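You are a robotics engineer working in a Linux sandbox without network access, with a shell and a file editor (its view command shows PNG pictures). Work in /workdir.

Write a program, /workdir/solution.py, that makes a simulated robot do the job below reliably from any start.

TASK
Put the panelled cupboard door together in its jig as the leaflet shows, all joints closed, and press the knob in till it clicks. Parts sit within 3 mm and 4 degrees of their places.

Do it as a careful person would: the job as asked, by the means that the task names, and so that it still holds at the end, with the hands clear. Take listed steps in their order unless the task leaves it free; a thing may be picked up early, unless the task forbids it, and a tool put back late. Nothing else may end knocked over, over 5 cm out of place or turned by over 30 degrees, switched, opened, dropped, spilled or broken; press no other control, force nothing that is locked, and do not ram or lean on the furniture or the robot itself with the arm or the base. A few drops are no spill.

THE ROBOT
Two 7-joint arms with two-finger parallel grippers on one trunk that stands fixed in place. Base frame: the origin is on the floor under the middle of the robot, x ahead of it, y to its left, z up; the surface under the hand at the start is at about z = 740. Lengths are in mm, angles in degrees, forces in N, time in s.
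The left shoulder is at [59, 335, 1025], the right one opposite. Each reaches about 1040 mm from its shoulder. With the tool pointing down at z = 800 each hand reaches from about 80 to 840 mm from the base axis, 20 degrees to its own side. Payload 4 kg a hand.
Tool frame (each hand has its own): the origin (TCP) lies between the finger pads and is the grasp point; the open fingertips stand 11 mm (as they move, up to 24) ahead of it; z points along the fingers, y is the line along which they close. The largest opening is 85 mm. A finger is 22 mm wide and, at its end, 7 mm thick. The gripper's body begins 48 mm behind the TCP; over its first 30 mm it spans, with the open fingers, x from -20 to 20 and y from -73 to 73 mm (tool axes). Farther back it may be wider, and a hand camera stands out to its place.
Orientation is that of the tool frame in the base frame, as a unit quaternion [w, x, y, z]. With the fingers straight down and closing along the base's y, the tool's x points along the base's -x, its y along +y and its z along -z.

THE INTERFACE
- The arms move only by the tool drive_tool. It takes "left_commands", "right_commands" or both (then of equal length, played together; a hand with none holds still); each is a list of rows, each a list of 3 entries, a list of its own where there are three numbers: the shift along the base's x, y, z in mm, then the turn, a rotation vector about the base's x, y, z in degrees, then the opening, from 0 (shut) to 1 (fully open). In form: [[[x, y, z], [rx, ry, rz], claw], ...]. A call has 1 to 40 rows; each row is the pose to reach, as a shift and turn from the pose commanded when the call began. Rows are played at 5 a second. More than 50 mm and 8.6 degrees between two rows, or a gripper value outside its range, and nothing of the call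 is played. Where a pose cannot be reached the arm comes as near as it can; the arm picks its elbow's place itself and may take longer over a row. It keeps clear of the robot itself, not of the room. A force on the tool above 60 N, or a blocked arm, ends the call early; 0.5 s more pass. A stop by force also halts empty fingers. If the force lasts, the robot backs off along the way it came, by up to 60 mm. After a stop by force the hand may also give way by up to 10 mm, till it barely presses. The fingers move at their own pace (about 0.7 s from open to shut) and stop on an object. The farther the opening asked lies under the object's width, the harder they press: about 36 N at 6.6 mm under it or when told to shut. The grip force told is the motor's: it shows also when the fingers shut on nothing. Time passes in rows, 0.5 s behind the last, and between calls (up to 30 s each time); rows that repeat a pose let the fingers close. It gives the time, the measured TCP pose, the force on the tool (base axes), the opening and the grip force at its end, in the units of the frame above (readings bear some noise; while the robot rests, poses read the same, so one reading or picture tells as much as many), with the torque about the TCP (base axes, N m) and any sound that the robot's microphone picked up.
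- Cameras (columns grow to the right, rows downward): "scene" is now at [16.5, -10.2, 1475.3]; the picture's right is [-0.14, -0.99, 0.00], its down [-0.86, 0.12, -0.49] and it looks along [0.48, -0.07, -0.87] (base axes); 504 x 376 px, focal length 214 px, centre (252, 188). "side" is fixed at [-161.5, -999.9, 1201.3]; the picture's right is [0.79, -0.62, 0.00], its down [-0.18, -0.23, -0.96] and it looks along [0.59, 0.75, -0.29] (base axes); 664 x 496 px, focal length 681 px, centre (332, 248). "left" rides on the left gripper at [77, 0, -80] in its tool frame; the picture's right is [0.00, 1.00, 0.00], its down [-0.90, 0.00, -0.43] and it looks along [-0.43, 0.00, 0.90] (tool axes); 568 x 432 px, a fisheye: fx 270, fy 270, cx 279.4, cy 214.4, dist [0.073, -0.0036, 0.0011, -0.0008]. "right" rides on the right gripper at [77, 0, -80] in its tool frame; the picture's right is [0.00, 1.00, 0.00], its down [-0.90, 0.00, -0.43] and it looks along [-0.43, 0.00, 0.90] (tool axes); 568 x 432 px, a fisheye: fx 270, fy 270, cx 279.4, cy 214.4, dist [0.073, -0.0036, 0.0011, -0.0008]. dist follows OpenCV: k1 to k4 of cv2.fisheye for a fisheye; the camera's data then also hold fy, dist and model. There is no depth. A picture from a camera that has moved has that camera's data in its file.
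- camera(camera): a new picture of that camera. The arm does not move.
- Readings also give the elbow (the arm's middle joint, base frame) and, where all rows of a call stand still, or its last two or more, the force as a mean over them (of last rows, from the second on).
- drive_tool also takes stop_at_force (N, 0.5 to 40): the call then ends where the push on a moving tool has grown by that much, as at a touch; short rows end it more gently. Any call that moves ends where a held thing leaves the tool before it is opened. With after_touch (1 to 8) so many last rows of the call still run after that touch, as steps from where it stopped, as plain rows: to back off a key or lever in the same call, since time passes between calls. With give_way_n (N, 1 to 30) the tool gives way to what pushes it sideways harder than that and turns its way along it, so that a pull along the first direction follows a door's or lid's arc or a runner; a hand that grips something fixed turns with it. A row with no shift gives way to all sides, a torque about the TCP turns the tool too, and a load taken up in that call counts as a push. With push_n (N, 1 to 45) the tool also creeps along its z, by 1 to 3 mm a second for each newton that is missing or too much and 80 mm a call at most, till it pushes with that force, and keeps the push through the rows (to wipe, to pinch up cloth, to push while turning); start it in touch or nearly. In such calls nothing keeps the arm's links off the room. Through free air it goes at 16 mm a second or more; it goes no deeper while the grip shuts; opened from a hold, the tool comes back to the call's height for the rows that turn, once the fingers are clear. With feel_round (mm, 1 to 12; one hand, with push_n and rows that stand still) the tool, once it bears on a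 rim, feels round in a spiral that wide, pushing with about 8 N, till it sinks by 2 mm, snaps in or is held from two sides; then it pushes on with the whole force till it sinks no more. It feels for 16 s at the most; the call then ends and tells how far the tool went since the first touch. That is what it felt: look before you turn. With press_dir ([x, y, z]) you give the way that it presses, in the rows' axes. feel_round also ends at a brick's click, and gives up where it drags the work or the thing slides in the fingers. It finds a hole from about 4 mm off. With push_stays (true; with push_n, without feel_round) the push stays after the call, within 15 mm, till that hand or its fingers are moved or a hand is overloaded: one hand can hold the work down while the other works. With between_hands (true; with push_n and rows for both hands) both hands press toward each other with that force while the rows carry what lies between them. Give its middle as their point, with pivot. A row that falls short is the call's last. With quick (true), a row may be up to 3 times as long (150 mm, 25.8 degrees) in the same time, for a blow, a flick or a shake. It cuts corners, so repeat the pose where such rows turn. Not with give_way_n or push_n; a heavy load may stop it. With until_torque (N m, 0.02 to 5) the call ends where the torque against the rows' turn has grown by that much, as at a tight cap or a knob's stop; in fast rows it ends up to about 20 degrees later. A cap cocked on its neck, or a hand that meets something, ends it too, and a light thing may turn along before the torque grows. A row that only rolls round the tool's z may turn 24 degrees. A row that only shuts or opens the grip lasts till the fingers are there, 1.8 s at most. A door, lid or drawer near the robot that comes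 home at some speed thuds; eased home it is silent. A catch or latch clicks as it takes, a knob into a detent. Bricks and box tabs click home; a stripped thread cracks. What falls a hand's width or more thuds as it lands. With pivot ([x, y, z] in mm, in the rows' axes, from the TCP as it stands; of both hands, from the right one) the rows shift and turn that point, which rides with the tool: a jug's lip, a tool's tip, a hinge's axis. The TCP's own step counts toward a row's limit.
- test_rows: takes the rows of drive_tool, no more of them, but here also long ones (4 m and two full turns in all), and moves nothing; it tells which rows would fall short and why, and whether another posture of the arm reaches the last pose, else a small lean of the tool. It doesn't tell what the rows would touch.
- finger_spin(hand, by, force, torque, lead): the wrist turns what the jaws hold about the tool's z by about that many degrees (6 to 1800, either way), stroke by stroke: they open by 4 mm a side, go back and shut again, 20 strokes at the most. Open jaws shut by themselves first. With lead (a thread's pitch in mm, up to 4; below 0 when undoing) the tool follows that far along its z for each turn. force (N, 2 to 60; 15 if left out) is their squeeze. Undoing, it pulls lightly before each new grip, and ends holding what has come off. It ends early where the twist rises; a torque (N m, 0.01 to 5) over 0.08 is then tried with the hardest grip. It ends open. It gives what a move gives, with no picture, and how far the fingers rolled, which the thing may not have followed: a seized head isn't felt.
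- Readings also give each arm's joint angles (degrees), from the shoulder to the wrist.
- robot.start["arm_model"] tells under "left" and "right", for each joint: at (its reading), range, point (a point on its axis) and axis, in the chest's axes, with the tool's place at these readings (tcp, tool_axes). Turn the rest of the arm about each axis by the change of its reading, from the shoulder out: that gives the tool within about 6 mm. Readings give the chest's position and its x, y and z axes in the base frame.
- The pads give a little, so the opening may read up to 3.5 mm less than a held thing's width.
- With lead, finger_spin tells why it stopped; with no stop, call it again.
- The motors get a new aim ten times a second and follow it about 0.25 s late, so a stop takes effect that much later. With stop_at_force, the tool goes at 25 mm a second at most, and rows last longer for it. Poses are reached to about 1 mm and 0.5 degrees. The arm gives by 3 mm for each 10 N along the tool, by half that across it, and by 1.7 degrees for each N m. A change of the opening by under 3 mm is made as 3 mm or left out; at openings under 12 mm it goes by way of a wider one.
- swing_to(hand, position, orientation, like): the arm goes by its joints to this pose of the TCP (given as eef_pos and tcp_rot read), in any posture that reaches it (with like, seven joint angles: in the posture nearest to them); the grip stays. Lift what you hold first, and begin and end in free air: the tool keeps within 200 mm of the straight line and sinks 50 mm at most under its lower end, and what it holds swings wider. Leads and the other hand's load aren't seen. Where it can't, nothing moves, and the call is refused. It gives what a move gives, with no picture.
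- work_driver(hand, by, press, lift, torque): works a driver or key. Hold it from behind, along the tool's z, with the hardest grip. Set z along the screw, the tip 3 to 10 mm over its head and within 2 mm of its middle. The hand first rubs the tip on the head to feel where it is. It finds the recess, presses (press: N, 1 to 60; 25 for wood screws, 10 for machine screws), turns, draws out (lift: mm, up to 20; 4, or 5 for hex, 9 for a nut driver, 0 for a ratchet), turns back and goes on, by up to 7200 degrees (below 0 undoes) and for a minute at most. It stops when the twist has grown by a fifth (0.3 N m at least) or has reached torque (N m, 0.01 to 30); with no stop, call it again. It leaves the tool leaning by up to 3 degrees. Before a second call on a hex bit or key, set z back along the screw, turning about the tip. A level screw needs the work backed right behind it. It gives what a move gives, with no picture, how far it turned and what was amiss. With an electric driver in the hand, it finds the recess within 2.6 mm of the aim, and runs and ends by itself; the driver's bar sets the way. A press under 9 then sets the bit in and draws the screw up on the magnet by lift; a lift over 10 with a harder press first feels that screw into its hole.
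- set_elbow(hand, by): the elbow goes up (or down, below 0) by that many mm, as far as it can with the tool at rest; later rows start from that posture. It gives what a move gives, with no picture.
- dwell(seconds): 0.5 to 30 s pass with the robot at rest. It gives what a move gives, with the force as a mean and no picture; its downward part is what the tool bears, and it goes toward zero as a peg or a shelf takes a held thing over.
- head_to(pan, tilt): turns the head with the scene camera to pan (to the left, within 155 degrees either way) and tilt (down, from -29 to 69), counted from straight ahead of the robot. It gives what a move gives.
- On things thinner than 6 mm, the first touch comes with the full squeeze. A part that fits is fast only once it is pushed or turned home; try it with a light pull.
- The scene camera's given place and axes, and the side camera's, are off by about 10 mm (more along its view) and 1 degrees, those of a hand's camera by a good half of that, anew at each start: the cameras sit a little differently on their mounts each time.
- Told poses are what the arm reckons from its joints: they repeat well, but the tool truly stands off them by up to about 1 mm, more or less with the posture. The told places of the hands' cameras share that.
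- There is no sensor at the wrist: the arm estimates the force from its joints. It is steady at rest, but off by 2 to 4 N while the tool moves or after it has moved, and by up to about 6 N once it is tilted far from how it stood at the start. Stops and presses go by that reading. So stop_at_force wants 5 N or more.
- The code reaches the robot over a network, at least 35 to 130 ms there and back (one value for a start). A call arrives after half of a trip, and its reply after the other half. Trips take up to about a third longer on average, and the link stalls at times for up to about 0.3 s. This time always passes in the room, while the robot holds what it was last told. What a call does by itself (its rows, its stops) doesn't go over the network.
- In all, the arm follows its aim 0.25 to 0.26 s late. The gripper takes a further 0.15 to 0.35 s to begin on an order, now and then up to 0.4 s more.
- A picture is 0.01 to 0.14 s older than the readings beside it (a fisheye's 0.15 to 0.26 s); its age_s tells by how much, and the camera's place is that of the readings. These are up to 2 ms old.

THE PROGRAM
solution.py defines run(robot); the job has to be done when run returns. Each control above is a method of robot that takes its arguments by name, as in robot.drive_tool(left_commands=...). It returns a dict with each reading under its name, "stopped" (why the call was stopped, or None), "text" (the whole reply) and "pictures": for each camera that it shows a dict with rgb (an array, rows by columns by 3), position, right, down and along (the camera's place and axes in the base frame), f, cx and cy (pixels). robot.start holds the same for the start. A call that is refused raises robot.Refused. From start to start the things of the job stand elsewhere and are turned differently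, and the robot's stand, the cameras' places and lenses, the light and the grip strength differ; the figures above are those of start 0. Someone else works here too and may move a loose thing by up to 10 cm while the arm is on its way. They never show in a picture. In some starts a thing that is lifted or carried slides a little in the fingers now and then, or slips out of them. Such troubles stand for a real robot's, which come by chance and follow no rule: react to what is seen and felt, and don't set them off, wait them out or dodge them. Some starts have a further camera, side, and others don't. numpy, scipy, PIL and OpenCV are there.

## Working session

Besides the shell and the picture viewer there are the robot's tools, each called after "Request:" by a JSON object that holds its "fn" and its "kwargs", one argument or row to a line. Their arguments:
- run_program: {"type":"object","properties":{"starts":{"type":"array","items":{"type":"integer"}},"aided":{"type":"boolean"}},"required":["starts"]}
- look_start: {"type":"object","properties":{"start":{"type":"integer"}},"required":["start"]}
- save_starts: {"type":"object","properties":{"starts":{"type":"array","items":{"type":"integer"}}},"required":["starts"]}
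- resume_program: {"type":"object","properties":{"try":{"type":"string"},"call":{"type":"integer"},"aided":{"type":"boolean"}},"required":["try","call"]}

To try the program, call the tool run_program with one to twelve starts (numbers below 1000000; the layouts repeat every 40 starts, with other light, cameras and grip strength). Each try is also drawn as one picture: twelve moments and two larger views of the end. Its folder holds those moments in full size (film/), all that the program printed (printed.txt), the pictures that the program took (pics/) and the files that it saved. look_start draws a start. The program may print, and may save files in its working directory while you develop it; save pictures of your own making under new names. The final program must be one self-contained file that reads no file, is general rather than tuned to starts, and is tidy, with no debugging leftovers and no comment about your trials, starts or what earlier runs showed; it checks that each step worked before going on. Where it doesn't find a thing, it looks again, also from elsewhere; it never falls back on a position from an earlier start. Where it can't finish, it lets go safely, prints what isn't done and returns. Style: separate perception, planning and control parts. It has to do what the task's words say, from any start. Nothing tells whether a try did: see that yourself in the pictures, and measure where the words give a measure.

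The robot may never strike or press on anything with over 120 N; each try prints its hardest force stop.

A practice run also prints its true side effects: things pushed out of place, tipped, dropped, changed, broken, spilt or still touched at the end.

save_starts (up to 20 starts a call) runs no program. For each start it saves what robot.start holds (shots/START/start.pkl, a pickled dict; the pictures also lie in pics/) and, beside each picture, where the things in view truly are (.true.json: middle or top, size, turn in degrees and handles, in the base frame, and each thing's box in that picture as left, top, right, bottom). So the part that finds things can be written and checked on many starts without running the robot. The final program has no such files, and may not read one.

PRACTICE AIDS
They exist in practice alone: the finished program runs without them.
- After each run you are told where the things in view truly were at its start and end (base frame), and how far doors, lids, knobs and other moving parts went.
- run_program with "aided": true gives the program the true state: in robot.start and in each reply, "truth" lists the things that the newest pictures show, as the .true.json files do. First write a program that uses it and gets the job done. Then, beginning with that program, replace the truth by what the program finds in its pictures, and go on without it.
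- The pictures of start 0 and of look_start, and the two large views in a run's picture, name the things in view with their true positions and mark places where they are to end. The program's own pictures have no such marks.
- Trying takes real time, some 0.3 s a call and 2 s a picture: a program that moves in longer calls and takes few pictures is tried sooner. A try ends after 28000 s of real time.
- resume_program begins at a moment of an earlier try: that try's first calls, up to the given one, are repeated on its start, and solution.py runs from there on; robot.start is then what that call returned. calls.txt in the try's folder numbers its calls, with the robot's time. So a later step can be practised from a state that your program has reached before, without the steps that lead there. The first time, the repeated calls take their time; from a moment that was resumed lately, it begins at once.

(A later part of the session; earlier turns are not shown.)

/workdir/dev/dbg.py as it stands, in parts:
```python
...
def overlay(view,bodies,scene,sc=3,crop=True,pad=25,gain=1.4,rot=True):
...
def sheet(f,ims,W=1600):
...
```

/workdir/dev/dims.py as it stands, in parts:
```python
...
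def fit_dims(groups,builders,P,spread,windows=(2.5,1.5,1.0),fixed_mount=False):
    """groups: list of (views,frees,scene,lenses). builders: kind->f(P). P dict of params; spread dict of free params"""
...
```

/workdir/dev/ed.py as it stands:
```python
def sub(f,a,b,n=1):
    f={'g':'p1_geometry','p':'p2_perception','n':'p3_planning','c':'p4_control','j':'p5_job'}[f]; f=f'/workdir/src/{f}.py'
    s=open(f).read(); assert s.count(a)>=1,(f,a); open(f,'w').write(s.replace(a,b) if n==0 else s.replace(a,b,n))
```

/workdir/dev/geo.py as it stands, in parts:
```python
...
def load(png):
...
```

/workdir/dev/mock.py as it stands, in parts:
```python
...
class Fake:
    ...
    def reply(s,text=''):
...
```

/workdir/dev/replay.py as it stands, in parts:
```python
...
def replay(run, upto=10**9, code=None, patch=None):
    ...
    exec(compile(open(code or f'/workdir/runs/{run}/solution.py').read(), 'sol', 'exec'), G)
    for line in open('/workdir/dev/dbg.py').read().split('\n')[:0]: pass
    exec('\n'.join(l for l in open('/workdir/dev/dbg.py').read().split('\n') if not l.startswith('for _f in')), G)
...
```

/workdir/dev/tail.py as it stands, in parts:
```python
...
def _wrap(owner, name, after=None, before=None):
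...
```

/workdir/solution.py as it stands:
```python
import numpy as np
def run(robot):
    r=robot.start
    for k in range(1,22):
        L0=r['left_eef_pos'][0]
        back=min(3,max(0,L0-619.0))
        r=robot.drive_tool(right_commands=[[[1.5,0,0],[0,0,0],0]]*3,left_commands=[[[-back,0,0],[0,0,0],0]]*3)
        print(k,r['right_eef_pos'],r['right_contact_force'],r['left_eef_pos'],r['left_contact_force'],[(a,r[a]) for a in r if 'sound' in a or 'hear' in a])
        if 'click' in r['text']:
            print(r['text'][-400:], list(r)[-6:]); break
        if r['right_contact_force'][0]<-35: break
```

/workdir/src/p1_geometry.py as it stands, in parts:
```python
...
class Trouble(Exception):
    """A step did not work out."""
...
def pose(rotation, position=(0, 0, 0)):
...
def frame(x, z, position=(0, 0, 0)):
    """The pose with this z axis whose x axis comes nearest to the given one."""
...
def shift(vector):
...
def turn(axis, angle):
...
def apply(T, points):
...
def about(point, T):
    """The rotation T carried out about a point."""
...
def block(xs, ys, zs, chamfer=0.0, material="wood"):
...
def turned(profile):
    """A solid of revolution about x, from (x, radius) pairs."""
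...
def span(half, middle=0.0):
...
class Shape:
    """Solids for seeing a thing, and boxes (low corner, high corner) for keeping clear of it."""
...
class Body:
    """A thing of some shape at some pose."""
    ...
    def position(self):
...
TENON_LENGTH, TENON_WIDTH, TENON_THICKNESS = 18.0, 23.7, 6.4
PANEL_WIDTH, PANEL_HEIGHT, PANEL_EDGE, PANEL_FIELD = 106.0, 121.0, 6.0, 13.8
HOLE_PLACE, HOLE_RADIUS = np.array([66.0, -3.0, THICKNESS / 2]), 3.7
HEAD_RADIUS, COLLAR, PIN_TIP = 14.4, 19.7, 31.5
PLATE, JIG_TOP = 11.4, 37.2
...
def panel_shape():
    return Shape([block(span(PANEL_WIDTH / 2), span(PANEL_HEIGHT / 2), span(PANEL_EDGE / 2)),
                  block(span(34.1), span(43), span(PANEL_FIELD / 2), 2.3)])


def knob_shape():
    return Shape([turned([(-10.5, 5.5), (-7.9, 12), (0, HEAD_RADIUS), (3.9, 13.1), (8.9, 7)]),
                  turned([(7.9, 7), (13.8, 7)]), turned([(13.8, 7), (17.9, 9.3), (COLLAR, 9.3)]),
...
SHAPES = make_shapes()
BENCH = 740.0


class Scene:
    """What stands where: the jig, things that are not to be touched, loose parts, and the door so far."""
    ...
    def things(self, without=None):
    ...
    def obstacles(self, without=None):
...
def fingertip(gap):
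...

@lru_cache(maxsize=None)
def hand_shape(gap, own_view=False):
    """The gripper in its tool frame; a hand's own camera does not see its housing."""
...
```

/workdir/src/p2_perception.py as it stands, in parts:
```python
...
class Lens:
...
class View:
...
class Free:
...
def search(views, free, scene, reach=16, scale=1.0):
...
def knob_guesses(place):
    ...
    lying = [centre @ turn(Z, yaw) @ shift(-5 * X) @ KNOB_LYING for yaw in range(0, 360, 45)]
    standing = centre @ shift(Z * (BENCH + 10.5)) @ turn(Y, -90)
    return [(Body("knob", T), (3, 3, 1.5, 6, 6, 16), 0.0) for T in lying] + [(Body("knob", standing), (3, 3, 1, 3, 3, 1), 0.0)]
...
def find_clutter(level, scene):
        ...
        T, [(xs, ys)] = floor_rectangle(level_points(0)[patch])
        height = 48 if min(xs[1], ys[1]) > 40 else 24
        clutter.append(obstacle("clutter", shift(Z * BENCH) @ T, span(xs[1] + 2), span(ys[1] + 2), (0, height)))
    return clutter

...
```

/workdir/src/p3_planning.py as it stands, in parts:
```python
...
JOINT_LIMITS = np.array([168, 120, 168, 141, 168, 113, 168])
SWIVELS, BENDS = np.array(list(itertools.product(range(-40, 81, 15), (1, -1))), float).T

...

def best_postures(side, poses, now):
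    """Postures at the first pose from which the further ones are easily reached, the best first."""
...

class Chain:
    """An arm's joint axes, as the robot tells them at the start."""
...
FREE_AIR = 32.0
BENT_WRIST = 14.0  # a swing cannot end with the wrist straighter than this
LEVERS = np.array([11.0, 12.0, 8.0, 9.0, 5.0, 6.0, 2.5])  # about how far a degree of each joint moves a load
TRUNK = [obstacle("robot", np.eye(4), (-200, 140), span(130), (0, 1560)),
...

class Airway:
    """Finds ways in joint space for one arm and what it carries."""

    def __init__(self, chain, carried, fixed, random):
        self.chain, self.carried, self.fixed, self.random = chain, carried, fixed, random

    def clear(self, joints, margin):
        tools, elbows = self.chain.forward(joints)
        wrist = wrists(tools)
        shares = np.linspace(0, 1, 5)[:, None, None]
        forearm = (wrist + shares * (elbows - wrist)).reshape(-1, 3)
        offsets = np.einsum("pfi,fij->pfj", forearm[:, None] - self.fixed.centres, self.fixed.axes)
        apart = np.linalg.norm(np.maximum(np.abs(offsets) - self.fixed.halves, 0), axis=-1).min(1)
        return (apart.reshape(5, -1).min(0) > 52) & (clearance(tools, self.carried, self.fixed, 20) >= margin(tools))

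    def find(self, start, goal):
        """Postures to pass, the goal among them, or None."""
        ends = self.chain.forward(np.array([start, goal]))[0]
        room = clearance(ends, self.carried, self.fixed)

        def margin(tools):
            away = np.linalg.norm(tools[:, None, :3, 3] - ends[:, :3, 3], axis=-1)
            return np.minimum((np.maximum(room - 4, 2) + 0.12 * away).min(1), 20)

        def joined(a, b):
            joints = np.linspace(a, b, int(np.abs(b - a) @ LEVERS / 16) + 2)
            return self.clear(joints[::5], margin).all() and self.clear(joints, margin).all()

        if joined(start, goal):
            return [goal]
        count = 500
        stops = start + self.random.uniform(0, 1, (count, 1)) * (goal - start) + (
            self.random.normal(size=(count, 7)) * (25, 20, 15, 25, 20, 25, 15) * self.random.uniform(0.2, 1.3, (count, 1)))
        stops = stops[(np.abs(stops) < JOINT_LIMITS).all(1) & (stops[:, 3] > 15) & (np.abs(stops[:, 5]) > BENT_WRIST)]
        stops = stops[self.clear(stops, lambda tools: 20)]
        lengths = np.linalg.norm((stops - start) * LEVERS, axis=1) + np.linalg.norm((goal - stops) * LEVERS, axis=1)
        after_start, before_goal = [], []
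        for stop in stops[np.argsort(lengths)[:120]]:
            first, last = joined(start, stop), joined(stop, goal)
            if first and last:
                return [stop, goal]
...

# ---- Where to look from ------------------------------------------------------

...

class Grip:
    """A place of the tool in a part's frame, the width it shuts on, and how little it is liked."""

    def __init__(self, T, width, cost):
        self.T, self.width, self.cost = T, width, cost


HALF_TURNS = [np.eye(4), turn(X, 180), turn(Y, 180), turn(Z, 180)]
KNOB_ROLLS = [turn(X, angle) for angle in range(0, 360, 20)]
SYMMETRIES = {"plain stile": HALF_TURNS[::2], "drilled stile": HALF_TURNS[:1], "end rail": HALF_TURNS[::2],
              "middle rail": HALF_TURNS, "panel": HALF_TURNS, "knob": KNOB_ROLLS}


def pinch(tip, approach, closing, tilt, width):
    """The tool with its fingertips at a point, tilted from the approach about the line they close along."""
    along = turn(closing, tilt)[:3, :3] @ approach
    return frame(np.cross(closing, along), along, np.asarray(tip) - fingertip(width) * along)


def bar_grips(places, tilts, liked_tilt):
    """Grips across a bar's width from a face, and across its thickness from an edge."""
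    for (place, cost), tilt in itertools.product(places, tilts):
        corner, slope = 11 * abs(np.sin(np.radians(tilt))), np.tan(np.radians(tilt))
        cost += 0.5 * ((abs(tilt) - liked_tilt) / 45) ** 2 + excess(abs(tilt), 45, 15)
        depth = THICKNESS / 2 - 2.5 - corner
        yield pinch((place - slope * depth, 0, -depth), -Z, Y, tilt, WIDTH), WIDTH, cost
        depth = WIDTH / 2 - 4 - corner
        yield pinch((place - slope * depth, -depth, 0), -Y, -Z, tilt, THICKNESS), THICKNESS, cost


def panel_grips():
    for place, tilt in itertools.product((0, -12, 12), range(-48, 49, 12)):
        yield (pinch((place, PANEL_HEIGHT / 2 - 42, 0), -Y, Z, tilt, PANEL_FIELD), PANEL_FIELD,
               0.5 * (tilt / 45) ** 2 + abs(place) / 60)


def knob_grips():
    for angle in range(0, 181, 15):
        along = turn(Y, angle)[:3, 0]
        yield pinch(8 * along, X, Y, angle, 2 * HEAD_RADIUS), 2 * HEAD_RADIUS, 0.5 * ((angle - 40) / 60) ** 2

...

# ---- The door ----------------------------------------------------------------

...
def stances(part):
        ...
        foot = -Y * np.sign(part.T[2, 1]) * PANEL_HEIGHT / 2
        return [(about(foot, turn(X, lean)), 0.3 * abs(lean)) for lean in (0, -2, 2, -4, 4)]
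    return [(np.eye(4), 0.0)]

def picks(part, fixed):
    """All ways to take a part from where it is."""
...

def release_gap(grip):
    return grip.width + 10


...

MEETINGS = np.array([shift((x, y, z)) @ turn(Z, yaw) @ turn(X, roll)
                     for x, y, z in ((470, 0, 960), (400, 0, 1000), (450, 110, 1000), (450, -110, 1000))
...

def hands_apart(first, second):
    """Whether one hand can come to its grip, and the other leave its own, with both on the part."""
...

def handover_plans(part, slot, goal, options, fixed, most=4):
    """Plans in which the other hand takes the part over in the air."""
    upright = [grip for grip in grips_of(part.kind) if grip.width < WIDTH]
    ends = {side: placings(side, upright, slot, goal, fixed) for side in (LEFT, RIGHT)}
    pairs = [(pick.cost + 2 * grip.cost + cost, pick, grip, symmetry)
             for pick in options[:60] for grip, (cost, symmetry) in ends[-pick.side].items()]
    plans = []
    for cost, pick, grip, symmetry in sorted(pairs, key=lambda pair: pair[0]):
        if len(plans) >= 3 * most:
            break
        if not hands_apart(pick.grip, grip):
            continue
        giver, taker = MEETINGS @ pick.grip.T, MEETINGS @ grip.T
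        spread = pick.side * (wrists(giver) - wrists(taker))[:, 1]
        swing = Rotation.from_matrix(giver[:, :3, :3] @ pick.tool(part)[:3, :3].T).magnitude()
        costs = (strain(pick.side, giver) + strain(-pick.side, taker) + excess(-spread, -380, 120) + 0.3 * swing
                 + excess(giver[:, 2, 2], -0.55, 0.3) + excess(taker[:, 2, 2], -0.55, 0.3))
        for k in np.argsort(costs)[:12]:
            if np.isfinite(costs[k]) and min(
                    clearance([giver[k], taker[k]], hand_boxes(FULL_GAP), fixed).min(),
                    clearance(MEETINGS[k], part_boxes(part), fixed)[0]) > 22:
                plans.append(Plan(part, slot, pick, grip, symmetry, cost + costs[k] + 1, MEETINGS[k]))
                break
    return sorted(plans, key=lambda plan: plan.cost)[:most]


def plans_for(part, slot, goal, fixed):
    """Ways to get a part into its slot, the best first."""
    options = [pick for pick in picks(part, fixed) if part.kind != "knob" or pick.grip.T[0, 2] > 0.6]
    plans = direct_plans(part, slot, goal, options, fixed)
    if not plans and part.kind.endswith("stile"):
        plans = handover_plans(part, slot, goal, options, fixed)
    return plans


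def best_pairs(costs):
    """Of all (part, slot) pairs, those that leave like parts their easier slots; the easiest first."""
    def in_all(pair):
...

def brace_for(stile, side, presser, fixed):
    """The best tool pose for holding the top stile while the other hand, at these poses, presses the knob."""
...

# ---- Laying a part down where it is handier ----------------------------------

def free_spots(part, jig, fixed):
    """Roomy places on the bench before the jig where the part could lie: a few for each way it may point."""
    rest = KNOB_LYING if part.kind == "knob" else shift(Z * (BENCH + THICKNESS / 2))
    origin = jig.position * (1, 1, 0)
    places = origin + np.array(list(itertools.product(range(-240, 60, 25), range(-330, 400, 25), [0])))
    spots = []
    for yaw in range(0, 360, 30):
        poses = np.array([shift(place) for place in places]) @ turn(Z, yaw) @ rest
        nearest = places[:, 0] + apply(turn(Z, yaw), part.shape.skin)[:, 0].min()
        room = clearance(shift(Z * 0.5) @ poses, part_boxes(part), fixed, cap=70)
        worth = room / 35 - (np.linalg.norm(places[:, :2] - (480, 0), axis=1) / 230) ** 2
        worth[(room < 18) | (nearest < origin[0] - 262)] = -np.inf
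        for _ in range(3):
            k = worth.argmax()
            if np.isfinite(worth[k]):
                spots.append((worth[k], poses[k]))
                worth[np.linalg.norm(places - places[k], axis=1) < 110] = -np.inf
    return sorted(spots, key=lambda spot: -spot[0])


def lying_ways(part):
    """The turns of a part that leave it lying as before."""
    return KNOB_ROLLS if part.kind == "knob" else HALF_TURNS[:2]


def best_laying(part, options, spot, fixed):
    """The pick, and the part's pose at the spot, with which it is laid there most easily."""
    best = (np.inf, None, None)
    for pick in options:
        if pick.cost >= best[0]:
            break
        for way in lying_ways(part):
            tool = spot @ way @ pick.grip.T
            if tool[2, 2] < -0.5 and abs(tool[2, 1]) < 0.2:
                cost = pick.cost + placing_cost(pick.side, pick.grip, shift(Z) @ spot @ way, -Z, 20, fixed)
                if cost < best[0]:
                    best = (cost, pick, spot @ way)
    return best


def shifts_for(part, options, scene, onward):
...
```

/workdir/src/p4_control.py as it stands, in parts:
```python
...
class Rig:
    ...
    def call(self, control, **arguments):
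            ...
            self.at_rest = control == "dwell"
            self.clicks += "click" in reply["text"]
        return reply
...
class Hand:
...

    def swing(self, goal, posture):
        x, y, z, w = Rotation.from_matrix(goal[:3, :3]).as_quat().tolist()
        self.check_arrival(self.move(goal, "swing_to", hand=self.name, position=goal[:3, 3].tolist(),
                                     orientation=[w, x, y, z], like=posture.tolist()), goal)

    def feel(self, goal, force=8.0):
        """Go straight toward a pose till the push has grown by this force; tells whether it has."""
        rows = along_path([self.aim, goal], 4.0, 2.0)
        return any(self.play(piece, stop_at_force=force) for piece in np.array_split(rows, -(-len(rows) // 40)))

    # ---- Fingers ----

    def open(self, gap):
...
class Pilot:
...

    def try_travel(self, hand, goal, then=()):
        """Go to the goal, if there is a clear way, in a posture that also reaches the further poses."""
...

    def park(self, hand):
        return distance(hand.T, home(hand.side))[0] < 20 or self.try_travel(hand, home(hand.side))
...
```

```bash
cd /workdir && cp -r src src_v1 && python - <<'E'
import sys; sys.path.insert(0,'dev')
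from ed import sub
import re
def cut(f,a,b,new):
    f={'g':'p1_geometry','p':'p2_perception','n':'p3_planning','c':'p4_control','j':'p5_job'}[f]; f=f'/workdir/src/{f}.py'
    s=open(f).read(); i=s.index(a); j=s.index(b,i) if b else len(s); open(f,'w').write(s[:i]+new+s[j:])
open('dev/ed.py','a').write('''def cut(f,a,b,new):
    f={'g':'p1_geometry','p':'p2_perception','n':'p3_planning','c':'p4_control','j':'p5_job'}[f]; f=f'/workdir/src/{f}.py'
    s=open(f).read(); i=s.index(a); j=s.index(b,i) if b else len(s); open(f,'w').write(s[:i]+new+s[j:])
''')
# ---- geometry
sub('g',"PANEL_WIDTH, PANEL_HEIGHT, PANEL_EDGE, PANEL_FIELD = 106.0, 121.0, 6.0, 13.8\n","PANEL_WIDTH, PANEL_HEIGHT, PANEL_EDGE = 106.0, 121.0, 6.0\nFIELD_WIDTH, FIELD_HEIGHT, FIELD_THICKNESS = 68.2, 86.0, 13.8\n")
sub('g',"block(span(34.1), span(43), span(PANEL_FIELD / 2), 2.3)","block(span(FIELD_WIDTH / 2), span(FIELD_HEIGHT / 2), span(FIELD_THICKNESS / 2), 2.3)")
sub('g',"HEAD_RADIUS, COLLAR, PIN_TIP = 14.4, 19.7, 31.5","HEAD_RADIUS, HEAD_BACK, COLLAR, PIN_TIP = 14.4, -10.5, 19.7, 31.5")
sub('g',"turned([(-10.5, 5.5),","turned([(HEAD_BACK, 5.5),")
sub('g',"BENCH = 740.0\n","BENCH = 740.0\nBRINK = 277.0  # how far the bench's front edge lies before the middle of the jig\n")
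sub('p',"shift(Z * (BENCH + 10.5))","shift(Z * (BENCH - HEAD_BACK))")
cut('p','''        height = 48 if min''','''    return clutter''','''        solids = [block(span(xs[1] + 1), span(ys[1] + 1), (0, 24))]
        if min(xs[1], ys[1]) > 40:
            solids.append(block(span(xs[1] - 12), span(ys[1] - 12), (0, 48)))
        clutter.append(Body("clutter", shift(Z * BENCH) @ T, Shape(solids, has_edges=False)))
''')
# ---- postures
cut('n','def best_postures','class Chain','''def wrist_flips(a, b):
    return a[..., 5] * b[..., 5] < 0


def best_postures(side, poses, now, laden=False, later=None):
    """Postures at the first pose from which the further ones are easily reached, the best first.

    A laden wrist is loath to bend the other way, now or when it carries its load to a later pose.
    """
    cost, joints = strains(side, np.asarray(poses))
    wraps = (np.abs(np.diff(joints, axis=0)) > 150).any((0, 2))
    first = joints[0]
    cost = cost.max(0) + 5 * wraps + np.linalg.norm(first - now, axis=1) / (200 if laden else 400)
    cost += 4 * laden * wrist_flips(first, now) + np.where(np.abs(first[:, 5]) < BENT_WRIST, np.inf, 0)
    if later is not None:
        effort, ends = strains(side, later[None])
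        onward = effort + np.linalg.norm(ends - first[:, None], axis=-1) / 200 + 4 * wrist_flips(ends, first[:, None])
        cost += np.minimum(onward.min(1), 20)
    return [first[k] for k in np.argsort(cost) if np.isfinite(cost[k])]


''')
sub('n',"BENT_WRIST = 14.0  # a swing cannot end with the wrist straighter than this\n","")
sub('n',"SWIVELS, BENDS =","BENT_WRIST = 14.0  # a swing cannot end with the wrist straighter than this\nSWIVELS, BENDS =")
cut('n','class Airway','# ---- Where to look from','''class Airway:
    """Finds ways in joint space for one arm and what it carries."""

    def __init__(self, chain, carried, fixed, laden, random):
        self.chain, self.carried, self.fixed, self.laden, self.random = chain, carried, fixed, laden, random

    def clear(self, joints, margin):
        """Which postures leave the forearm free, and the hand as much room as margin(tool poses) asks."""
        tools, elbows = self.chain.forward(joints)
        wrist = wrists(tools)
        shares = np.linspace(0, 1, 5)[:, None, None]
        forearm = (wrist + shares * (elbows - wrist)).reshape(-1, 3)
        offsets = np.einsum("pfi,fij->pfj", forearm[:, None] - self.fixed.centres, self.fixed.axes)
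        apart = np.linalg.norm(np.maximum(np.abs(offsets) - self.fixed.halves, 0), axis=-1).min(1)
        return (apart.reshape(5, -1).min(0) > 52) & (clearance(tools, self.carried, self.fixed, 20) >= margin(tools))

    def legs(self, a, b):
        """The postures from a to b; a laden wrist bends over to its other side with the other joints at rest."""
        if not (self.laden and wrist_flips(a, b)):
            return [a, b]
        crossing = np.tile(a + (b - a) * a[5] / (a[5] - b[5]), (2, 1))
        crossing[:, 5] = (BENT_WRIST + 1) * np.sign([a[5], b[5]])
        return [a, *crossing, b]

    def find(self, start, goal, brink=None):
        """Postures to pass, start and goal among them, or None.  With a brink, the tool keeps low and behind it."""
        ends = self.chain.forward(np.array([start, goal]))[0]
        room = clearance(ends, self.carried, self.fixed)

        def margin(tools):
            places = tools[:, :3, 3]
            away = np.linalg.norm(places[:, None] - ends[:, :3, 3], axis=-1)
            wanted = np.minimum((np.maximum(room - 4, 2) + 0.12 * away).min(1), 20)
            if brink is not None:
                wanted[places[:, 0] < min(brink, ends[:, 0, 3].min() - 12)] = np.inf
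                wanted[places[:, 2] > max(BENCH + 280, ends[:, 2, 3].max() + 50)] = np.inf
            return wanted

        def joined(a, b):
            legs = self.legs(a, b)
            joints = np.concatenate([np.linspace(p, q, int(np.abs(q - p) @ LEVERS / 16) + 2) for p, q in zip(legs, legs[1:])])
            return self.clear(joints[::5], margin).all() and self.clear(joints, margin).all()

        stops = [] if joined(start, goal) else self.detour(start, goal, joined, margin)
        if stops is None:
            return None
        stops = [start, *stops, goal]
        return [start] + [q for a, b in zip(stops, stops[1:]) for q in self.legs(a, b)[1:]]

    def detour(self, start, goal, joined, margin, count=1000):
        """One or two postures by way of which start and goal are joined, or None."""
        scatter = self.random.normal(size=(count, 7)) * (25, 20, 15, 25, 20, 25, 15) * self.random.uniform(0.2, 1.3, (count, 1))
        stops = start + self.random.uniform(0, 1, (count, 1)) * (goal - start) + scatter
        stops = stops[(np.abs(stops) < JOINT_LIMITS).all(1) & (stops[:, 3] > 15) & (np.abs(stops[:, 5]) > BENT_WRIST)]
        stops = stops[self.clear(stops, lambda tools: np.maximum(margin(tools), 20))]
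        lengths = np.linalg.norm((stops - start) * LEVERS, axis=1) + np.linalg.norm((goal - stops) * LEVERS, axis=1)
        lengths += 2000 * self.laden * (wrist_flips(stops, start) & wrist_flips(stops, goal))
        after_start, before_goal = [], []
        for stop in stops[np.argsort(lengths)[:120]]:
            first, last = joined(start, stop), joined(stop, goal)
            if first and last:
                return [stop]
            after_start += [stop] * bool(first)
            before_goal += [stop] * bool(last)
        return next(([a, b] for a, b in itertools.product(after_start[:9], before_goal[:9]) if joined(a, b)), None)

    def bulges(self, a, b):
        """Whether the tool strays too far from a straight line for one swing between these postures."""
        places = self.chain.forward(np.linspace(a, b, 13))[0][:, :3, 3]
        bulge = np.linalg.norm(places - np.linspace(places[0], places[-1], 13), axis=1).max()
        return bulge > 120 or places[:, 2].min() < places[[0, -1], 2].min() - 25


def halfway(a, b):
    """A posture about midway between two, at which a swing may end."""
    return max((a + share * (b - a) for share in (0.5, 0.4, 0.6, 0.3, 0.7)), key=lambda q: min(abs(q[5]), BENT_WRIST))


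''')
# ---- grips
cut('n','class Grip:','# ---- The door','''class Grip:
    """A place of the tool in a part's frame, the width it shuts on, and how little it is liked.

    A rough grip does not hold the part truly enough for a joint; it serves to lay it elsewhere.
    """

    def __init__(self, T, width, cost, rough=False):
        self.T, self.width, self.cost, self.rough = T, width, cost, rough


HALF_TURNS = [np.eye(4), turn(X, 180), turn(Y, 180), turn(Z, 180)]
KNOB_ROLLS = [turn(X, angle) for angle in range(0, 360, 20)]
SYMMETRIES = {"plain stile": HALF_TURNS[::2], "drilled stile": HALF_TURNS[:1], "end rail": HALF_TURNS[::2],
              "middle rail": HALF_TURNS, "panel": HALF_TURNS, "knob": KNOB_ROLLS}


def pinch(tip, approach, closing, tilt, width):
    """The tool with its fingertips at a point, tilted from the approach about the line they close along."""
    along = turn(closing, tilt)[:3, :3] @ approach
    return frame(np.cross(closing, along), along, np.asarray(tip) - fingertip(width) * along)


def bar_grips(places, tilts, liked_tilt):
    """Grips across a bar's thickness from an edge, and across its width from a face, also leaning sideways."""
    for (place, cost), tilt in itertools.product(places, tilts):
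        corner, slope = 11 * abs(np.sin(np.radians(tilt))), np.tan(np.radians(tilt))
        cost += 0.5 * ((abs(tilt) - liked_tilt) / 45) ** 2 + excess(abs(tilt), 45, 15)
        depth = WIDTH / 2 - 4 - corner
        yield Grip(pinch((place - slope * depth, -depth, 0), -Y, -Z, tilt, THICKNESS), THICKNESS, cost)
        depth = THICKNESS / 2 - 2.5 - corner
        for lean in (0, -8, 8, -15, 15):
            width, tip = WIDTH + abs(lean) / 7, (place - slope * depth, 0, 0.45 * abs(lean) - depth)
            T = about(tip, turn(X, lean)) @ pinch(tip, -Z, Y, tilt, width)
            yield Grip(T, width, cost + abs(lean) / 5, lean != 0)


def panel_grips():
    """Grips on the faces from the upper edge, and across the raised field from one face."""
    for place, tilt in itertools.product((0, -12, 12, -22, 22), range(-48, 49, 12)):
        T = pinch((place, PANEL_HEIGHT / 2 - 42, 0), -Y, Z, tilt, FIELD_THICKNESS)
        yield Grip(T, FIELD_THICKNESS, 0.5 * (tilt / 45) ** 2 + abs(place) / 60)
    for place, tilt in itertools.product((0, 20), (0, -20, 20)):
        tip = (0, place, PANEL_EDGE / 2 + 11 * abs(np.sin(np.radians(tilt))))
        yield Grip(pinch(tip, -Z, X, tilt, FIELD_WIDTH), FIELD_WIDTH, 4 + place / 20 + abs(tilt) / 5)


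def knob_grips():
    """Grips across the head, and from end to end."""
    for angle, (depth, cost) in itertools.product(range(0, 181, 15), ((8, 0), (4.5, 1.5))):
        T = pinch(depth * turn(Y, angle)[:3, 0], X, Y, angle, 2 * HEAD_RADIUS)
        yield Grip(T, 2 * HEAD_RADIUS, cost + 0.5 * ((angle - 40) / 60) ** 2, depth < 8 or angle > 50)
    length = PIN_TIP - HEAD_BACK
    for droop, tilt in itertools.product((0, 12), (0, -20, 20)):
        tip = (0, 0, 11 * abs(np.sin(np.radians(tilt))) - 7.5)
        T = shift(X * (HEAD_BACK + length / 2)) @ turn(Y, -droop) @ pinch(tip, -Z, X, tilt, length)
        yield Grip(T, length, 3 + abs(tilt) / 20, True)


@lru_cache(maxsize=None)
def grips_of(kind):
    if kind == "knob":
        basic, copies = knob_grips(), KNOB_ROLLS[:1]
    elif kind == "panel":
        basic, copies = panel_grips(), HALF_TURNS
    elif kind.endswith("stile"):
        places = [(0, 0.0), (-30, 0.4), (30, 0.4), (-72, 1.0), (72, 1.0)]
        basic, copies = bar_grips(places, (0, -20, 20, -40, 40), 0), HALF_TURNS[:2]
    else:
        places = [(12, 0.0), (-12, 0.0), (32, 0.4), (-32, 0.4), (44, 1.2), (-44, 1.2)]
        basic, copies = bar_grips(places, (0, -15, 15, -30, 30, -45, 45, -55, 55), 45), HALF_TURNS[:2]
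    return [Grip(copy @ grip.T @ flip, grip.width, grip.cost, grip.rough) for grip in basic
            for copy in copies for flip in (HALF_TURNS[0], HALF_TURNS[3])]


''')
sub('n',"for lean in (0, -2, 2, -4, 4)]","for lean in (0, -2, 2)]")
cut('n','def picks(','def release_gap','''def hand_room(poses, gaps, fixed):
    """The clearance of the hand at each of the poses, with its own opening at each."""
    room = np.zeros(len(poses))
    for gap in set(gaps):
        room[gaps == gap] = clearance(poses[gaps == gap], hand_boxes(gap), fixed, 6.0)
    return room


def picks(part, fixed):
    """All ways to take a part from where it is, the best first."""
    options = [Pick(None, grip, stance, 0, cost + grip.cost) for stance, cost in stances(part) for grip in grips_of(part.kind)]
    options = [option for option in options if option.tool(part)[2, 2] < -0.25]
    if not options:
        return []
    tools, widths = np.array([o.tool(part) for o in options]), np.array([o.grip.width for o in options])
    lifts = [np.array([shift(1.5 * Z + share * o.lift(part)) for o in options]) @ tools for share in (0, 0.5, 1)]
    efforts = {side: np.maximum(strain(side, tools), strain(side, lifts[-1])) for side in (LEFT, RIGHT)}
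    left = np.flatnonzero(np.isfinite(np.minimum(*efforts.values())))
    left = left[hand_room(tools[left], widths[left], fixed) > 1.2]
    found = []
    for spare, extra in ((16, 0.0), (9, 0.8), (6, 2.5)):
        room = np.min([hand_room(poses[left], widths[left] + spare, fixed) for poses in lifts], axis=0)
        for k, gap in zip(left[room > 1.5], room[room > 1.5]):
            option, cost = options[k], options[k].cost + extra + excess(-gap, -4, 4)
            found += [Pick(side, option.grip, option.stance, widths[k] + spare, cost + effort[k])
                      for side, effort in efforts.items() if np.isfinite(effort[k])]
        left = left[room <= 1.5]
    return sorted(found, key=lambda pick: pick.cost)


''')
sub('n',"    return grip.width + 10\n","    return grip.width + (10 if grip.width < FIELD_WIDTH else 6)\n")
cut('n','MEETINGS = ','def hands_apart','''MEETINGS = np.array([shift(place) @ turn(Z, yaw) @ turn(X, roll)
                     for place in ((-150, 0, 170), (-150, 0, 230), (-200, 0, 260), (-170, 110, 240), (-170, -110, 240))
                     for yaw in range(0, 360, 30) for roll in range(0, 360, 15)])


''')
cut('n','def handover_plans','def best_pairs','''def handover_plans(part, slot, goal, options, fixed, most=4):
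    """Plans in which the other hand takes the part over in the air before the jig."""
    meetings = shift((goal[0, 3], 0, BENCH)) @ MEETINGS
    grips = [grip for grip in grips_of(part.kind) if not grip.rough and grip.width <= WIDTH]
    ends = {side: placings(side, grips, slot, goal, fixed) for side in (LEFT, RIGHT)}
    pairs = [(pick.cost + 2 * grip.cost + cost, pick, grip, symmetry)
             for pick in options[:120] for grip, (cost, symmetry) in ends[-pick.side].items()]
    plans = []
    for cost, pick, grip, symmetry in sorted(pairs, key=lambda pair: pair[0]):
        if len(plans) >= 3 * most:
            break
        if not hands_apart(pick.grip, grip):
            continue
        giver, taker = meetings @ pick.grip.T, meetings @ grip.T
        spread = pick.side * (wrists(giver) - wrists(taker))[:, 1]
        swing = Rotation.from_matrix(giver[:, :3, :3] @ pick.tool(part)[:3, :3].T).magnitude()
        costs = (strain(pick.side, giver) + strain(-pick.side, taker) + excess(-spread, -380, 120) + 0.3 * swing
                 + excess(giver[:, 2, 2], -0.55, 0.3) + excess(taker[:, 2, 2], -0.55, 0.3) + (meetings[:, 2, 3] - BENCH - 170) / 200)
        for k in np.argsort(costs)[:12]:
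            if np.isfinite(costs[k]) and min(
                    clearance([giver[k], taker[k]], hand_boxes(FULL_GAP), fixed).min(),
                    clearance(meetings[k], part_boxes(part), fixed)[0]) > 22:
                plans.append(Plan(part, slot, pick, grip, symmetry, cost + costs[k] + 1, meetings[k]))
                break
    return sorted(plans, key=lambda plan: plan.cost)[:most]


def plans_for(part, slot, goal, fixed, passing=False):
    """Ways to get a part into its slot, the best first; a stile may change hands, with passing any bar or panel."""
    options = [pick for pick in picks(part, fixed) if not pick.grip.rough]
    plans = direct_plans(part, slot, goal, options, fixed)
    if options and part.kind != "knob" and (passing or not plans and part.kind.endswith("stile")):
        plans += handover_plans(part, slot, goal, options, fixed)
    return sorted(plans, key=lambda plan: plan.cost)


''')
sub('n',"def hands_apart(first, second):","@lru_cache(maxsize=None)\ndef hands_apart(first, second):")
cut('n','def brace_for','# ---- Laying a part','''CLAMP_WIDTH = THICKNESS + COLLAR - HEAD_BACK


def clamps(stile, fixed):
    """Ways (cost, side, tool pose) to span the knob's head and the back of its stile with the jaws, the best first."""
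    middle, found = HOLE_PLACE + Z * (CLAMP_WIDTH / 2 - THICKNESS + 0.5), []
    for side, tilt, flip in itertools.product((LEFT, RIGHT), range(-60, 61, 15), (HALF_TURNS[0], HALF_TURNS[3])):
        tool = stile.T @ pinch(middle, Y, Z, tilt, CLAMP_WIDTH) @ shift(9 * Z) @ flip
        coming = sweep(tool, -tool[:3, 2] * RETREAT, 28)
        cost = strain(side, coming).max() + (tilt / 50) ** 2
        if np.isfinite(cost) and clearance(coming, hand_boxes(CLAMP_WIDTH + 18), fixed).min() > 3:
            found.append((cost, side, tool))
    return sorted(found, key=lambda way: way[0])


''')
cut('n','def free_spots',None,'''def free_spots(part, jig, fixed):
    """Roomy places on the bench about the jig where the part could lie: a few for each way it may point."""
    rest = KNOB_LYING if part.kind == "knob" else shift(Z * (BENCH + part.shape.boxes[:, 1, 2].max()))
    origin = jig.position * (1, 1, 0)
    places = origin + np.array(list(itertools.product(range(-240, 60, 25), range(-330, 400, 25), [0])))
    spots = []
    for yaw in range(0, 360, 30):
        poses = np.array([shift(place) for place in places]) @ turn(Z, yaw) @ rest
        nearest = places[:, 0] + apply(turn(Z, yaw), part.shape.skin)[:, 0].min()
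        room = clearance(shift(Z * 0.5) @ poses, part_boxes(part), fixed, cap=70)
        worth = room / 35 - (np.linalg.norm(places[:, :2] - (480, 0), axis=1) / 230) ** 2
        worth[(room < 14) | (nearest < origin[0] - BRINK + (60 if part.kind == "knob" else 15))] = -np.inf
        for _ in range(3):
            k = worth.argmax()
            if np.isfinite(worth[k]):
                spots.append((worth[k], poses[k]))
                worth[np.linalg.norm(places - places[k], axis=1) < 110] = -np.inf
    return sorted(spots, key=lambda spot: -spot[0])


def empty_rack_slots(part, scene):
    if part.kind != "panel" or not scene.rack:
        return []
    others = [body for body in scene.loose if body is not part]
    return [(2.0, panel.T) for panel in racked_panels(scene.rack)
            if all(np.linalg.norm(body.position - panel.position) > 45 for body in others)]


def resting_ways(part):
    """The moves of a lying part after which it rests at the same spot: rolled, turned over, or a bar on its edge."""
    if part.kind in ("knob", "panel"):
        return SYMMETRIES[part.kind]
    return HALF_TURNS[:2] + [shift(Z * (WIDTH - THICKNESS) / 2) @ turn(X, angle) for angle in (-90, 90)]


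def best_laying(part, options, spot, fixed):
    """The pick, and the part's pose at the spot, with which it is laid there most easily."""
    best = (np.inf, None, None)
    for pick in options:
        if pick.cost >= best[0]:
            break
        for way in resting_ways(part):
            tool = spot @ way @ pick.grip.T
            if tool[2, 2] < -0.5 and abs(tool[2, 1]) < 0.3:
                cost = pick.cost + placing_cost(pick.side, pick.grip, shift(Z) @ spot @ way, -Z, 20, fixed)
                if cost < best[0]:
                    best = (cost, pick, spot @ way)
    return best


def shifts_for(part, options, scene, onward):
    """Ways (cost, pick, new pose) to lay a part elsewhere; onward tells what the rest would cost from a pose."""
    others = [body for body in scene.obstacles(part) if body is not scene.bench]
    fixed, found = Boxes(scene.obstacles(part)), []
    for worth, spot in empty_rack_slots(part, scene) + free_spots(part, scene.jig, Boxes(others)):
        cost, pick, goal = best_laying(part, options[:30], spot, fixed)
        if pick:
            found.append((cost - worth + 2 * min(onward(goal), 8), pick, goal))
            if len(found) >= 8 and min(option[0] for option in found) < options[0].cost + 1:
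                break
    return sorted(found, key=lambda option: option[0])
''')
# ---- control
sub('c','''self.clicks += "click" in reply["text"]''','''self.clicks += any(sound in str(reply.get("heard")) for sound in ("click", "snap"))''')
cut('c','    def try_travel','    def park','''    def try_travel(self, hand, goal, then=(), later=None):
        """Go to the goal, if there is a clear way, in a posture that reaches the further poses and suits a later one."""
        carried, other, laden = hand.boxes(), hand.other.bodies(), hand.load is not None
        fixed = Boxes(self.scene.obstacles(hand.load) + other + TRUNK)
        if clearance(goal, carried, fixed)[0] < 1:
            return False
        if hand.other.free and clearance([goal, *then], carried, Boxes(other)).min() < 20:
            return False
        gate = way_out(hand.side, goal, carried, fixed)
        choices = best_postures(hand.side, [gate, goal, *then], hand.joints, laden, later)
        airway = Airway(hand.chain, carried, fixed, laden, self.random)
        choices = [q for q in choices if airway.clear(q[None], lambda tools: -20)[0]][:4]
        out = way_out(hand.side, hand.aim, carried, fixed)
        if choices and out is not hand.aim and hand.reaches([out]):
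            hand.go(out)
        brinks = [self.scene.jig.position[0] - BRINK + 70] * laden + [None] if laden else [None]
        for brink, posture in itertools.product(brinks, choices):
            stops = airway.find(hand.joints, posture, brink)
            if stops and self.fly(hand, airway, stops, gate) and (gate is goal and not then or hand.reaches([goal, *then])):
                if gate is not goal:
                    hand.go(goal)
                return True
        return False

    def fly(self, hand, airway, stops, goal, halvings=2):
        """Swing through the postures to the goal; a swing that is too wide, or refused with a load, is halved."""
        for a, b in zip(stops, stops[1:]):
            T = goal if b is stops[-1] else hand.chain.forward(b[None])[0][0]
            if airway.bulges(a, b):
                arrived = self.fly(hand, airway, [a, halfway(a, b), b], T, halvings)
            else:
                arrived = hand.swing(T, b) or airway.laden and halvings and self.fly(
                    hand, airway, [a, halfway(a, b), b], T, halvings - 1)
            if not arrived:
                return False
        return True

    def travel(self, hand, goal, then=(), later=None):
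        """As try_travel; failing that, with the other hand out of the way, and an empty one by way of home."""
        if self.try_travel(hand, goal, then, later):
            return
        if hand.other.free and self.park(hand.other) and self.try_travel(hand, goal, then, later):
            return
        if hand.load or not (self.park(hand) and self.try_travel(hand, goal, then, later)):
            raise Trouble(f"the {hand.name} hand finds no way to {goal[:3, 3].round()}")

''')
sub('c',"[self.scene.jig.position[0] - BRINK + 70] * laden + [None] if laden","[self.scene.jig.position[0] - BRINK + 70, None] if laden")
cut('c','    def swing(','    def feel','''    def swing(self, goal, posture):
        """Go to a pose by the joints; tells whether the robot would."""
        x, y, z, w = Rotation.from_matrix(goal[:3, :3]).as_quat().tolist()
        try:
            stopped = self.move(goal, "swing_to", hand=self.name, position=goal[:3, 3].tolist(),
                                orientation=[w, x, y, z], like=posture.tolist())
        except Refusal:
            return False
        self.check_arrival(stopped, goal)
        return True

''')
E
grep -n "PANEL_FIELD" src/*.py dev/*.py
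```

```text
(no output)
```

```bash
cd /workdir && cat > /tmp/grab.py <<'E'
import sys; sys.path.insert(0,'/workdir/dev')
from replay import *
import numpy as np
patch='''
CASES=[]
def _pack(views,part,scene,tag,hand=None):
    B=lambda b:(b.kind,b.T.copy(),None if b.kind in SHAPES else b.shape.boxes)
    CASES.append(dict(tag=tag,n=_N[0],part=B(part),things=[B(b) for b in scene.things(part)],door=list(scene.door),hand=None if hand is None else hand.T.copy(),
      views=[dict(raw=v.raw,told=v.told,focal=v.focal,centre=v.centre,dist=v.dist,mount=v.lens.mount.copy(),gains=v.lens.gains,hands=[B(b) for b in v.hands]) for v in views]))
_wrap(Scout,'measure_load',before=lambda me,h,v,*a,**k: _pack(v,h.load,me.scene,'load',h.T is not None and h))
_wrap(Scout,'check_place',before=lambda me,p,v: _pack(v,p,me.scene,'place'))
_looks=[]
_wrap(Hand,'look',after=lambda r,s,h: _looks.append(r))
def _conf(r,s,me): pass
_oc=Fitter.confirm
def _c(me):
    try: _oc(me)
    finally:
        p=me.plan.part; sc=me.scene; had=sc.door.pop(me.slot.name,None); _pack(_looks[-2:],p.at(sc.jig.T@me.slot.T),sc,'confirm')
        CASES[-1]['things']=[t for t in CASES[-1]['things'] if not np.allclose(t[1],p.T)]
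        if had: sc.door[me.slot.name]=had
Fitter.confirm=_c
'''
out=[]
for run,upto in (('012_start40',398),('012_start13',10**6)):
    try: G=replay(run,upto,patch=patch); out+=[dict(c,run=run) for c in G['CASES']]
    except RuntimeError as e: print(run,e)
pickle.dump(out,open('/workdir/dev/cases.pkl','wb'))
print([(i,c['tag'],c['n'],c['run'][-2:]) for i,c in enumerate(out) if c['part'][0]=='panel'])
E
python /tmp/grab.py 2>&1 | tail -3
cat >> dev/dbg.py <<'E'
def unpack(c):
    def B(b):
        if b[0] in SHAPES: return Body(b[0],b[1].copy())
        return Body(b[0],b[1].copy(),Shape([block(*zip(*x)) for x in b[2]],has_edges=False))
    V=[]
    for d in c['views']:
        v=View.__new__(View); v.lens=Lens(); v.lens.mount,v.lens.gains=d['mount'],d['gains']; v.offset=np.zeros(6); v.hands=[B(b) for b in d['hands']]
        v.raw,v.told,v.focal,v.centre,v.dist=d['raw'],d['told'],d['focal'],d['centre'],d['dist']; V.append(v)
    part=B(c['part']); things=[B(b) for b in c['things']]; sc=Scene(); sc.jig=things[0]; sc.rack=things[1]; sc.furniture=[things[2]]
    sc.door=dict(zip(c['door'],things[3:])); sc.loose=things[3+len(c['door']):]+[part]
    return V,part,sc
E
```

```text
Looking again, since the right hand did not get through (stopped in row 2 (right hand): the arm was blocked; the commanded pose is now the measured one).
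trouble the right hand did not get through (stopped in row 2 (right hand): the arm was blocked; the commanded pose is now the measured one)
[(19, 'place', 297, '40'), (20, 'load', 319, '40'), (21, 'load', 323, '40'), (22, 'load', 327, '40'), (23, 'load', 335, '40'), (24, 'load', 339, '40'), (25, 'confirm', 347, '40'), (26, 'place', 354, '40'), (27, 'load', 374, '40'), (28, 'load', 378, '40'), (29, 'load', 385, '40'), (30, 'load', 389, '40'), (31, 'confirm', 397, '40'), (53, 'place', 304, '13'), (54, 'load', 323, '13'), (55, 'load', 327, '13'), (56, 'confirm', 335, '13'), (57, 'place', 343, '13')]
```

```bash
cd /workdir && cat > /tmp/v.py <<'E'
exec(open('/workdir/dev/dbg.py').read())
C=pickle.load(open('/workdir/dev/cases.pkl','rb')); ims=[]
for i,vi in ((24,1),(30,1),(55,1),(31,1),(19,0)):
    V,part,sc=unpack(C[i])
    f=Free(part,(0.7,0.7,0.7,0.3,0.3,0.3)); fit(V,[f]+door_play(sc),sc.things()); print(i,f.match,f.count)
    o=overlay(V[vi],[part],sc.things(),sc=3,pad=8); ims.append(o)
sheet('/tmp/o.png',ims,1700)
E
python /tmp/v.py
```

```text
24 0.6464095635407546 226
30 0.5249060478865143 324
55 0.5201153489159734 275
31 0.5515207126386025 131
19 0.405430298341268 139
```

View /tmp/o.png

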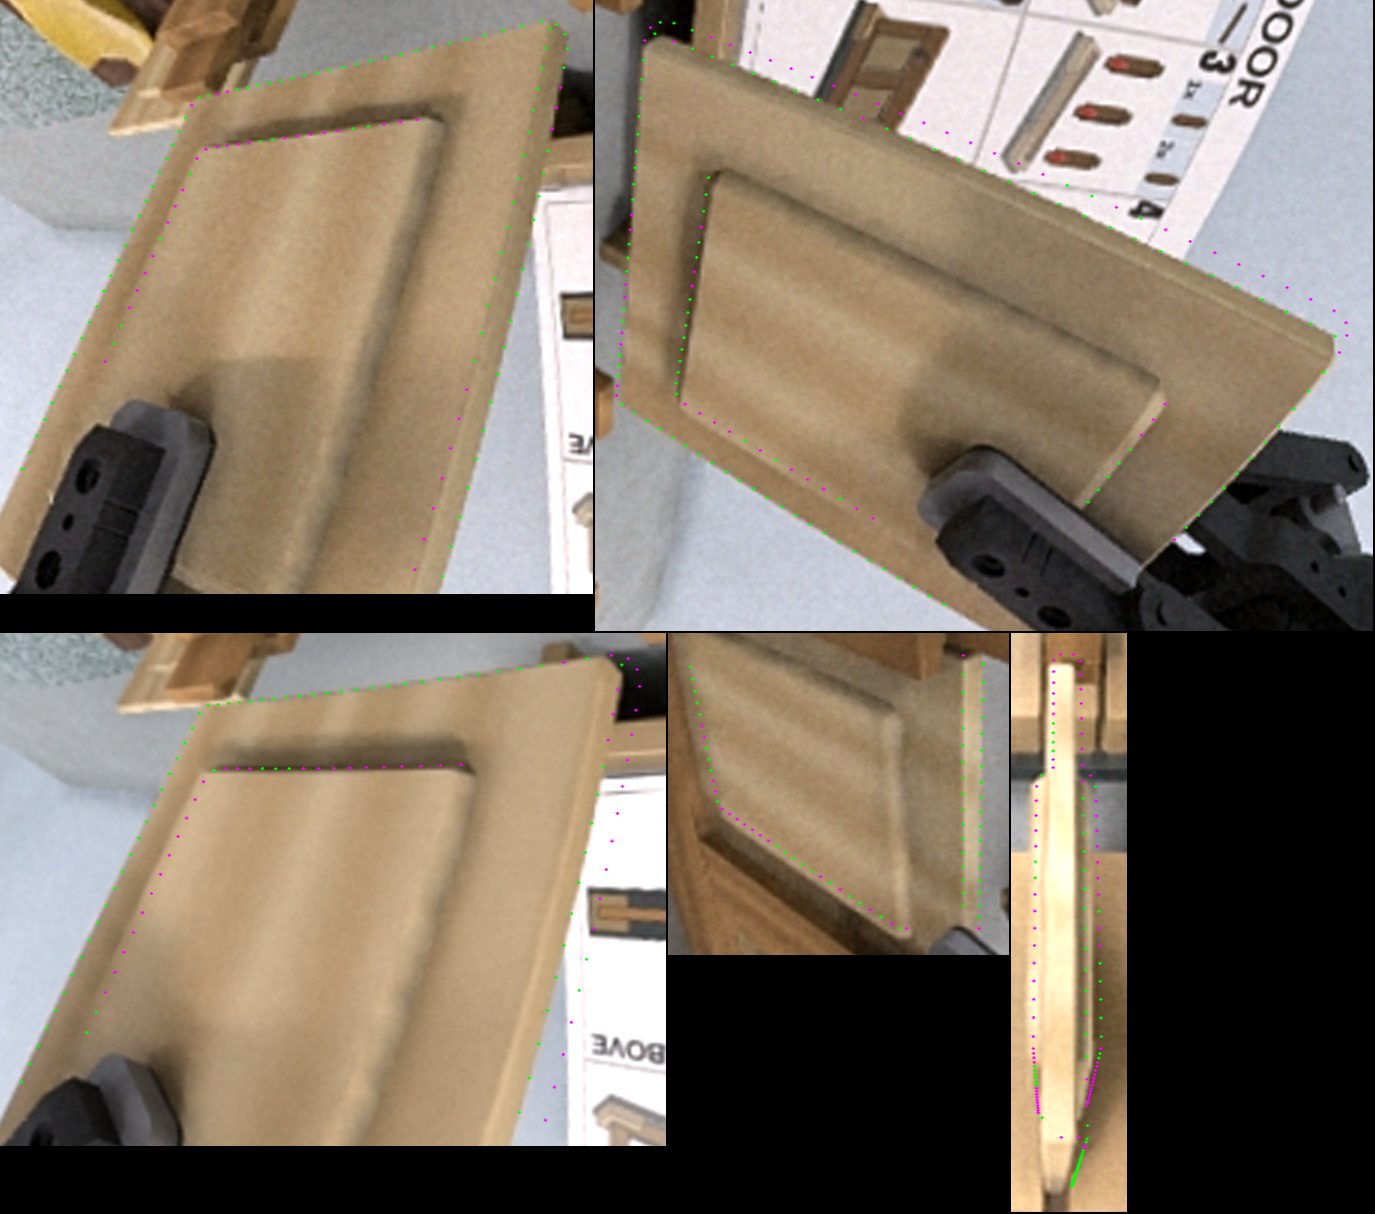

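```bash
cd /workdir && cat > /tmp/v.py <<'E'
exec(open('/workdir/dev/dims.py').read())
C=pickle.load(open('/workdir/dev/cases.pkl','rb'))
def pb(P):
    s=Shape([block(span(P['w']/2),span(P['h']/2),span(P['t']/2)),block(span(P['fw']/2),span(P['fh']/2),span(P['ft']/2),P['ch'])]); s.creases[:]=False; return s
P=dict(w=105,h=120,t=5.4,fw=68.2,fh=86,ft=13.8,ch=2.3)
groups=[]
for i in (20,21,22,23,24,27,28,29,30,54,55,25,31,56,19,26,53,57):
    V,part,sc=unpack(C[i]); part.shape=pb(P)
    if C[i]['tag']=='load':
        f=Free(part,(4,0.6,4,0.4,3,0.4),C[i]['hand']); search(V,f,sc.things(),24,np.array((1,.1,1,.1,1,.1)))
    else: f=Free(part,(1,1,0.5,0.3,0.5,0.5))
    o=door_play(sc); fit(V,[f]+o,sc.things()); print(i,round(f.match,2),f.value.round(1),end=' | ')
    groups.append((V,[f]+o,sc.things(),[]))
print()
for k in range(2): fit_dims(groups,{'panel':pb},P,dict(w=2,h=2,t=1,fw=2,fh=2,ft=.3,ch=1))
print([round(g[1][0].match,2) for g in groups])
ims=[overlay(groups[i][0][vi],groups[i][1][0].bodies,groups[i][2],sc=2,pad=8) for i,vi in ((4,1),(8,1),(10,1),(8,0),(12,1),(12,0),(14,0))]
sheet('/tmp/o.png',ims,1400)
E
python /tmp/v.py
```

```text
20 0.86 [ 1.5 -0.7  0.4  0.  -0.3 -0.2] | 21 0.82 [ 1.3 -0.1 -1.1 -0.4  0.2 -0.6] | 22 0.72 [-0.2 -0.1 -0.4 -0.6 -0.3 -0.4] | 23 0.68 [-0.5  0.1 -0.4 -0.6 -1.1 -0.1] | 24 0.6 [-0.3 -0.5  1.  -0.4  0.2  0.5] | 27 0.72 [-2.  -0.9  0.5 -0.3 -0.4 -0.2] | 28 0.61 [ 3.3 -1.   0.4 -0.3 -0.3 -0.5] | 29 0.58 [ 3.1 -0.9  0.1 -0.1  2.2 -0.4] | 30 0.59 [ 2.6 -0.5 -0.3 -0.4 -0.  -0.8] | 54 0.62 [ 1.6 -0.2  0.   0.4  0.5 -0.2] | 55 0.62 [ 3.7 -0.9  0.7  0.5  0.4 -0.2] | 25 0.65 [-0.5 -0.1 -0.5  0.   1.4 -0.1] | 31 0.55 [ 0.6  0.2 -0.9 -0.1 -0.2  0.2] | 56 0.5 [-0.8 -1.  -0.1  0.2  0.7 -0.3] | 19 0.4 [ 0.7 -0.3 -0.   0.   0.  -0.3] | 26 0.34 [-0.8  0.2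 -0.1  0.   0.1 -0.2] | 53 0.57 [ 0.7 -0.4  0.1 -0.  -0.2 -0.1] | 57 0.71 [ 0.8 -0.7  0.1  0.   0.2 -0.3] | 
{'w': (np.float64(103.33), np.float64(0.12)), 'h': (np.float64(118.6), np.float64(0.14)), 't': (np.float64(6.53), np.float64(0.04)), 'fw': (np.float64(70.94), np.float64(0.65)), 'fh': (np.float64(85.53), np.float64(0.36)), 'ft': (np.float64(14.16), np.float64(0.06)), 'ch': (np.float64(2.82), np.float64(0.31))}
{'w': (np.float64(103.36), np.float64(0.11)), 'h': (np.float64(118.68), np.float64(0.13)), 't': (np.float64(6.39), np.float64(0.03)), 'fw': (np.float64(71.46), np.float64(1.17)), 'fh': (np.float64(84.21), np.float64(1.19)), 'ft': (np.float64(14.22), np.float64(0.05)), 'ch': (np.float64(3.22), np.float64(0.58))}
[np.float64(0.78), np.float64(0.78), np.float64(0.72), np.float64(0.79), np.float64(0.79), np.float64(0.73), np.float64(0.7), np.float64(0.73), np.float64(0.72), np.float64(0.84), np.float64(0.83), np.float64(0.65), np.float64(0.43), np.float64(0.54), np.float64(0.44), np.float64(0.4), np.float64(0.57), np.float64(0.75)]
```

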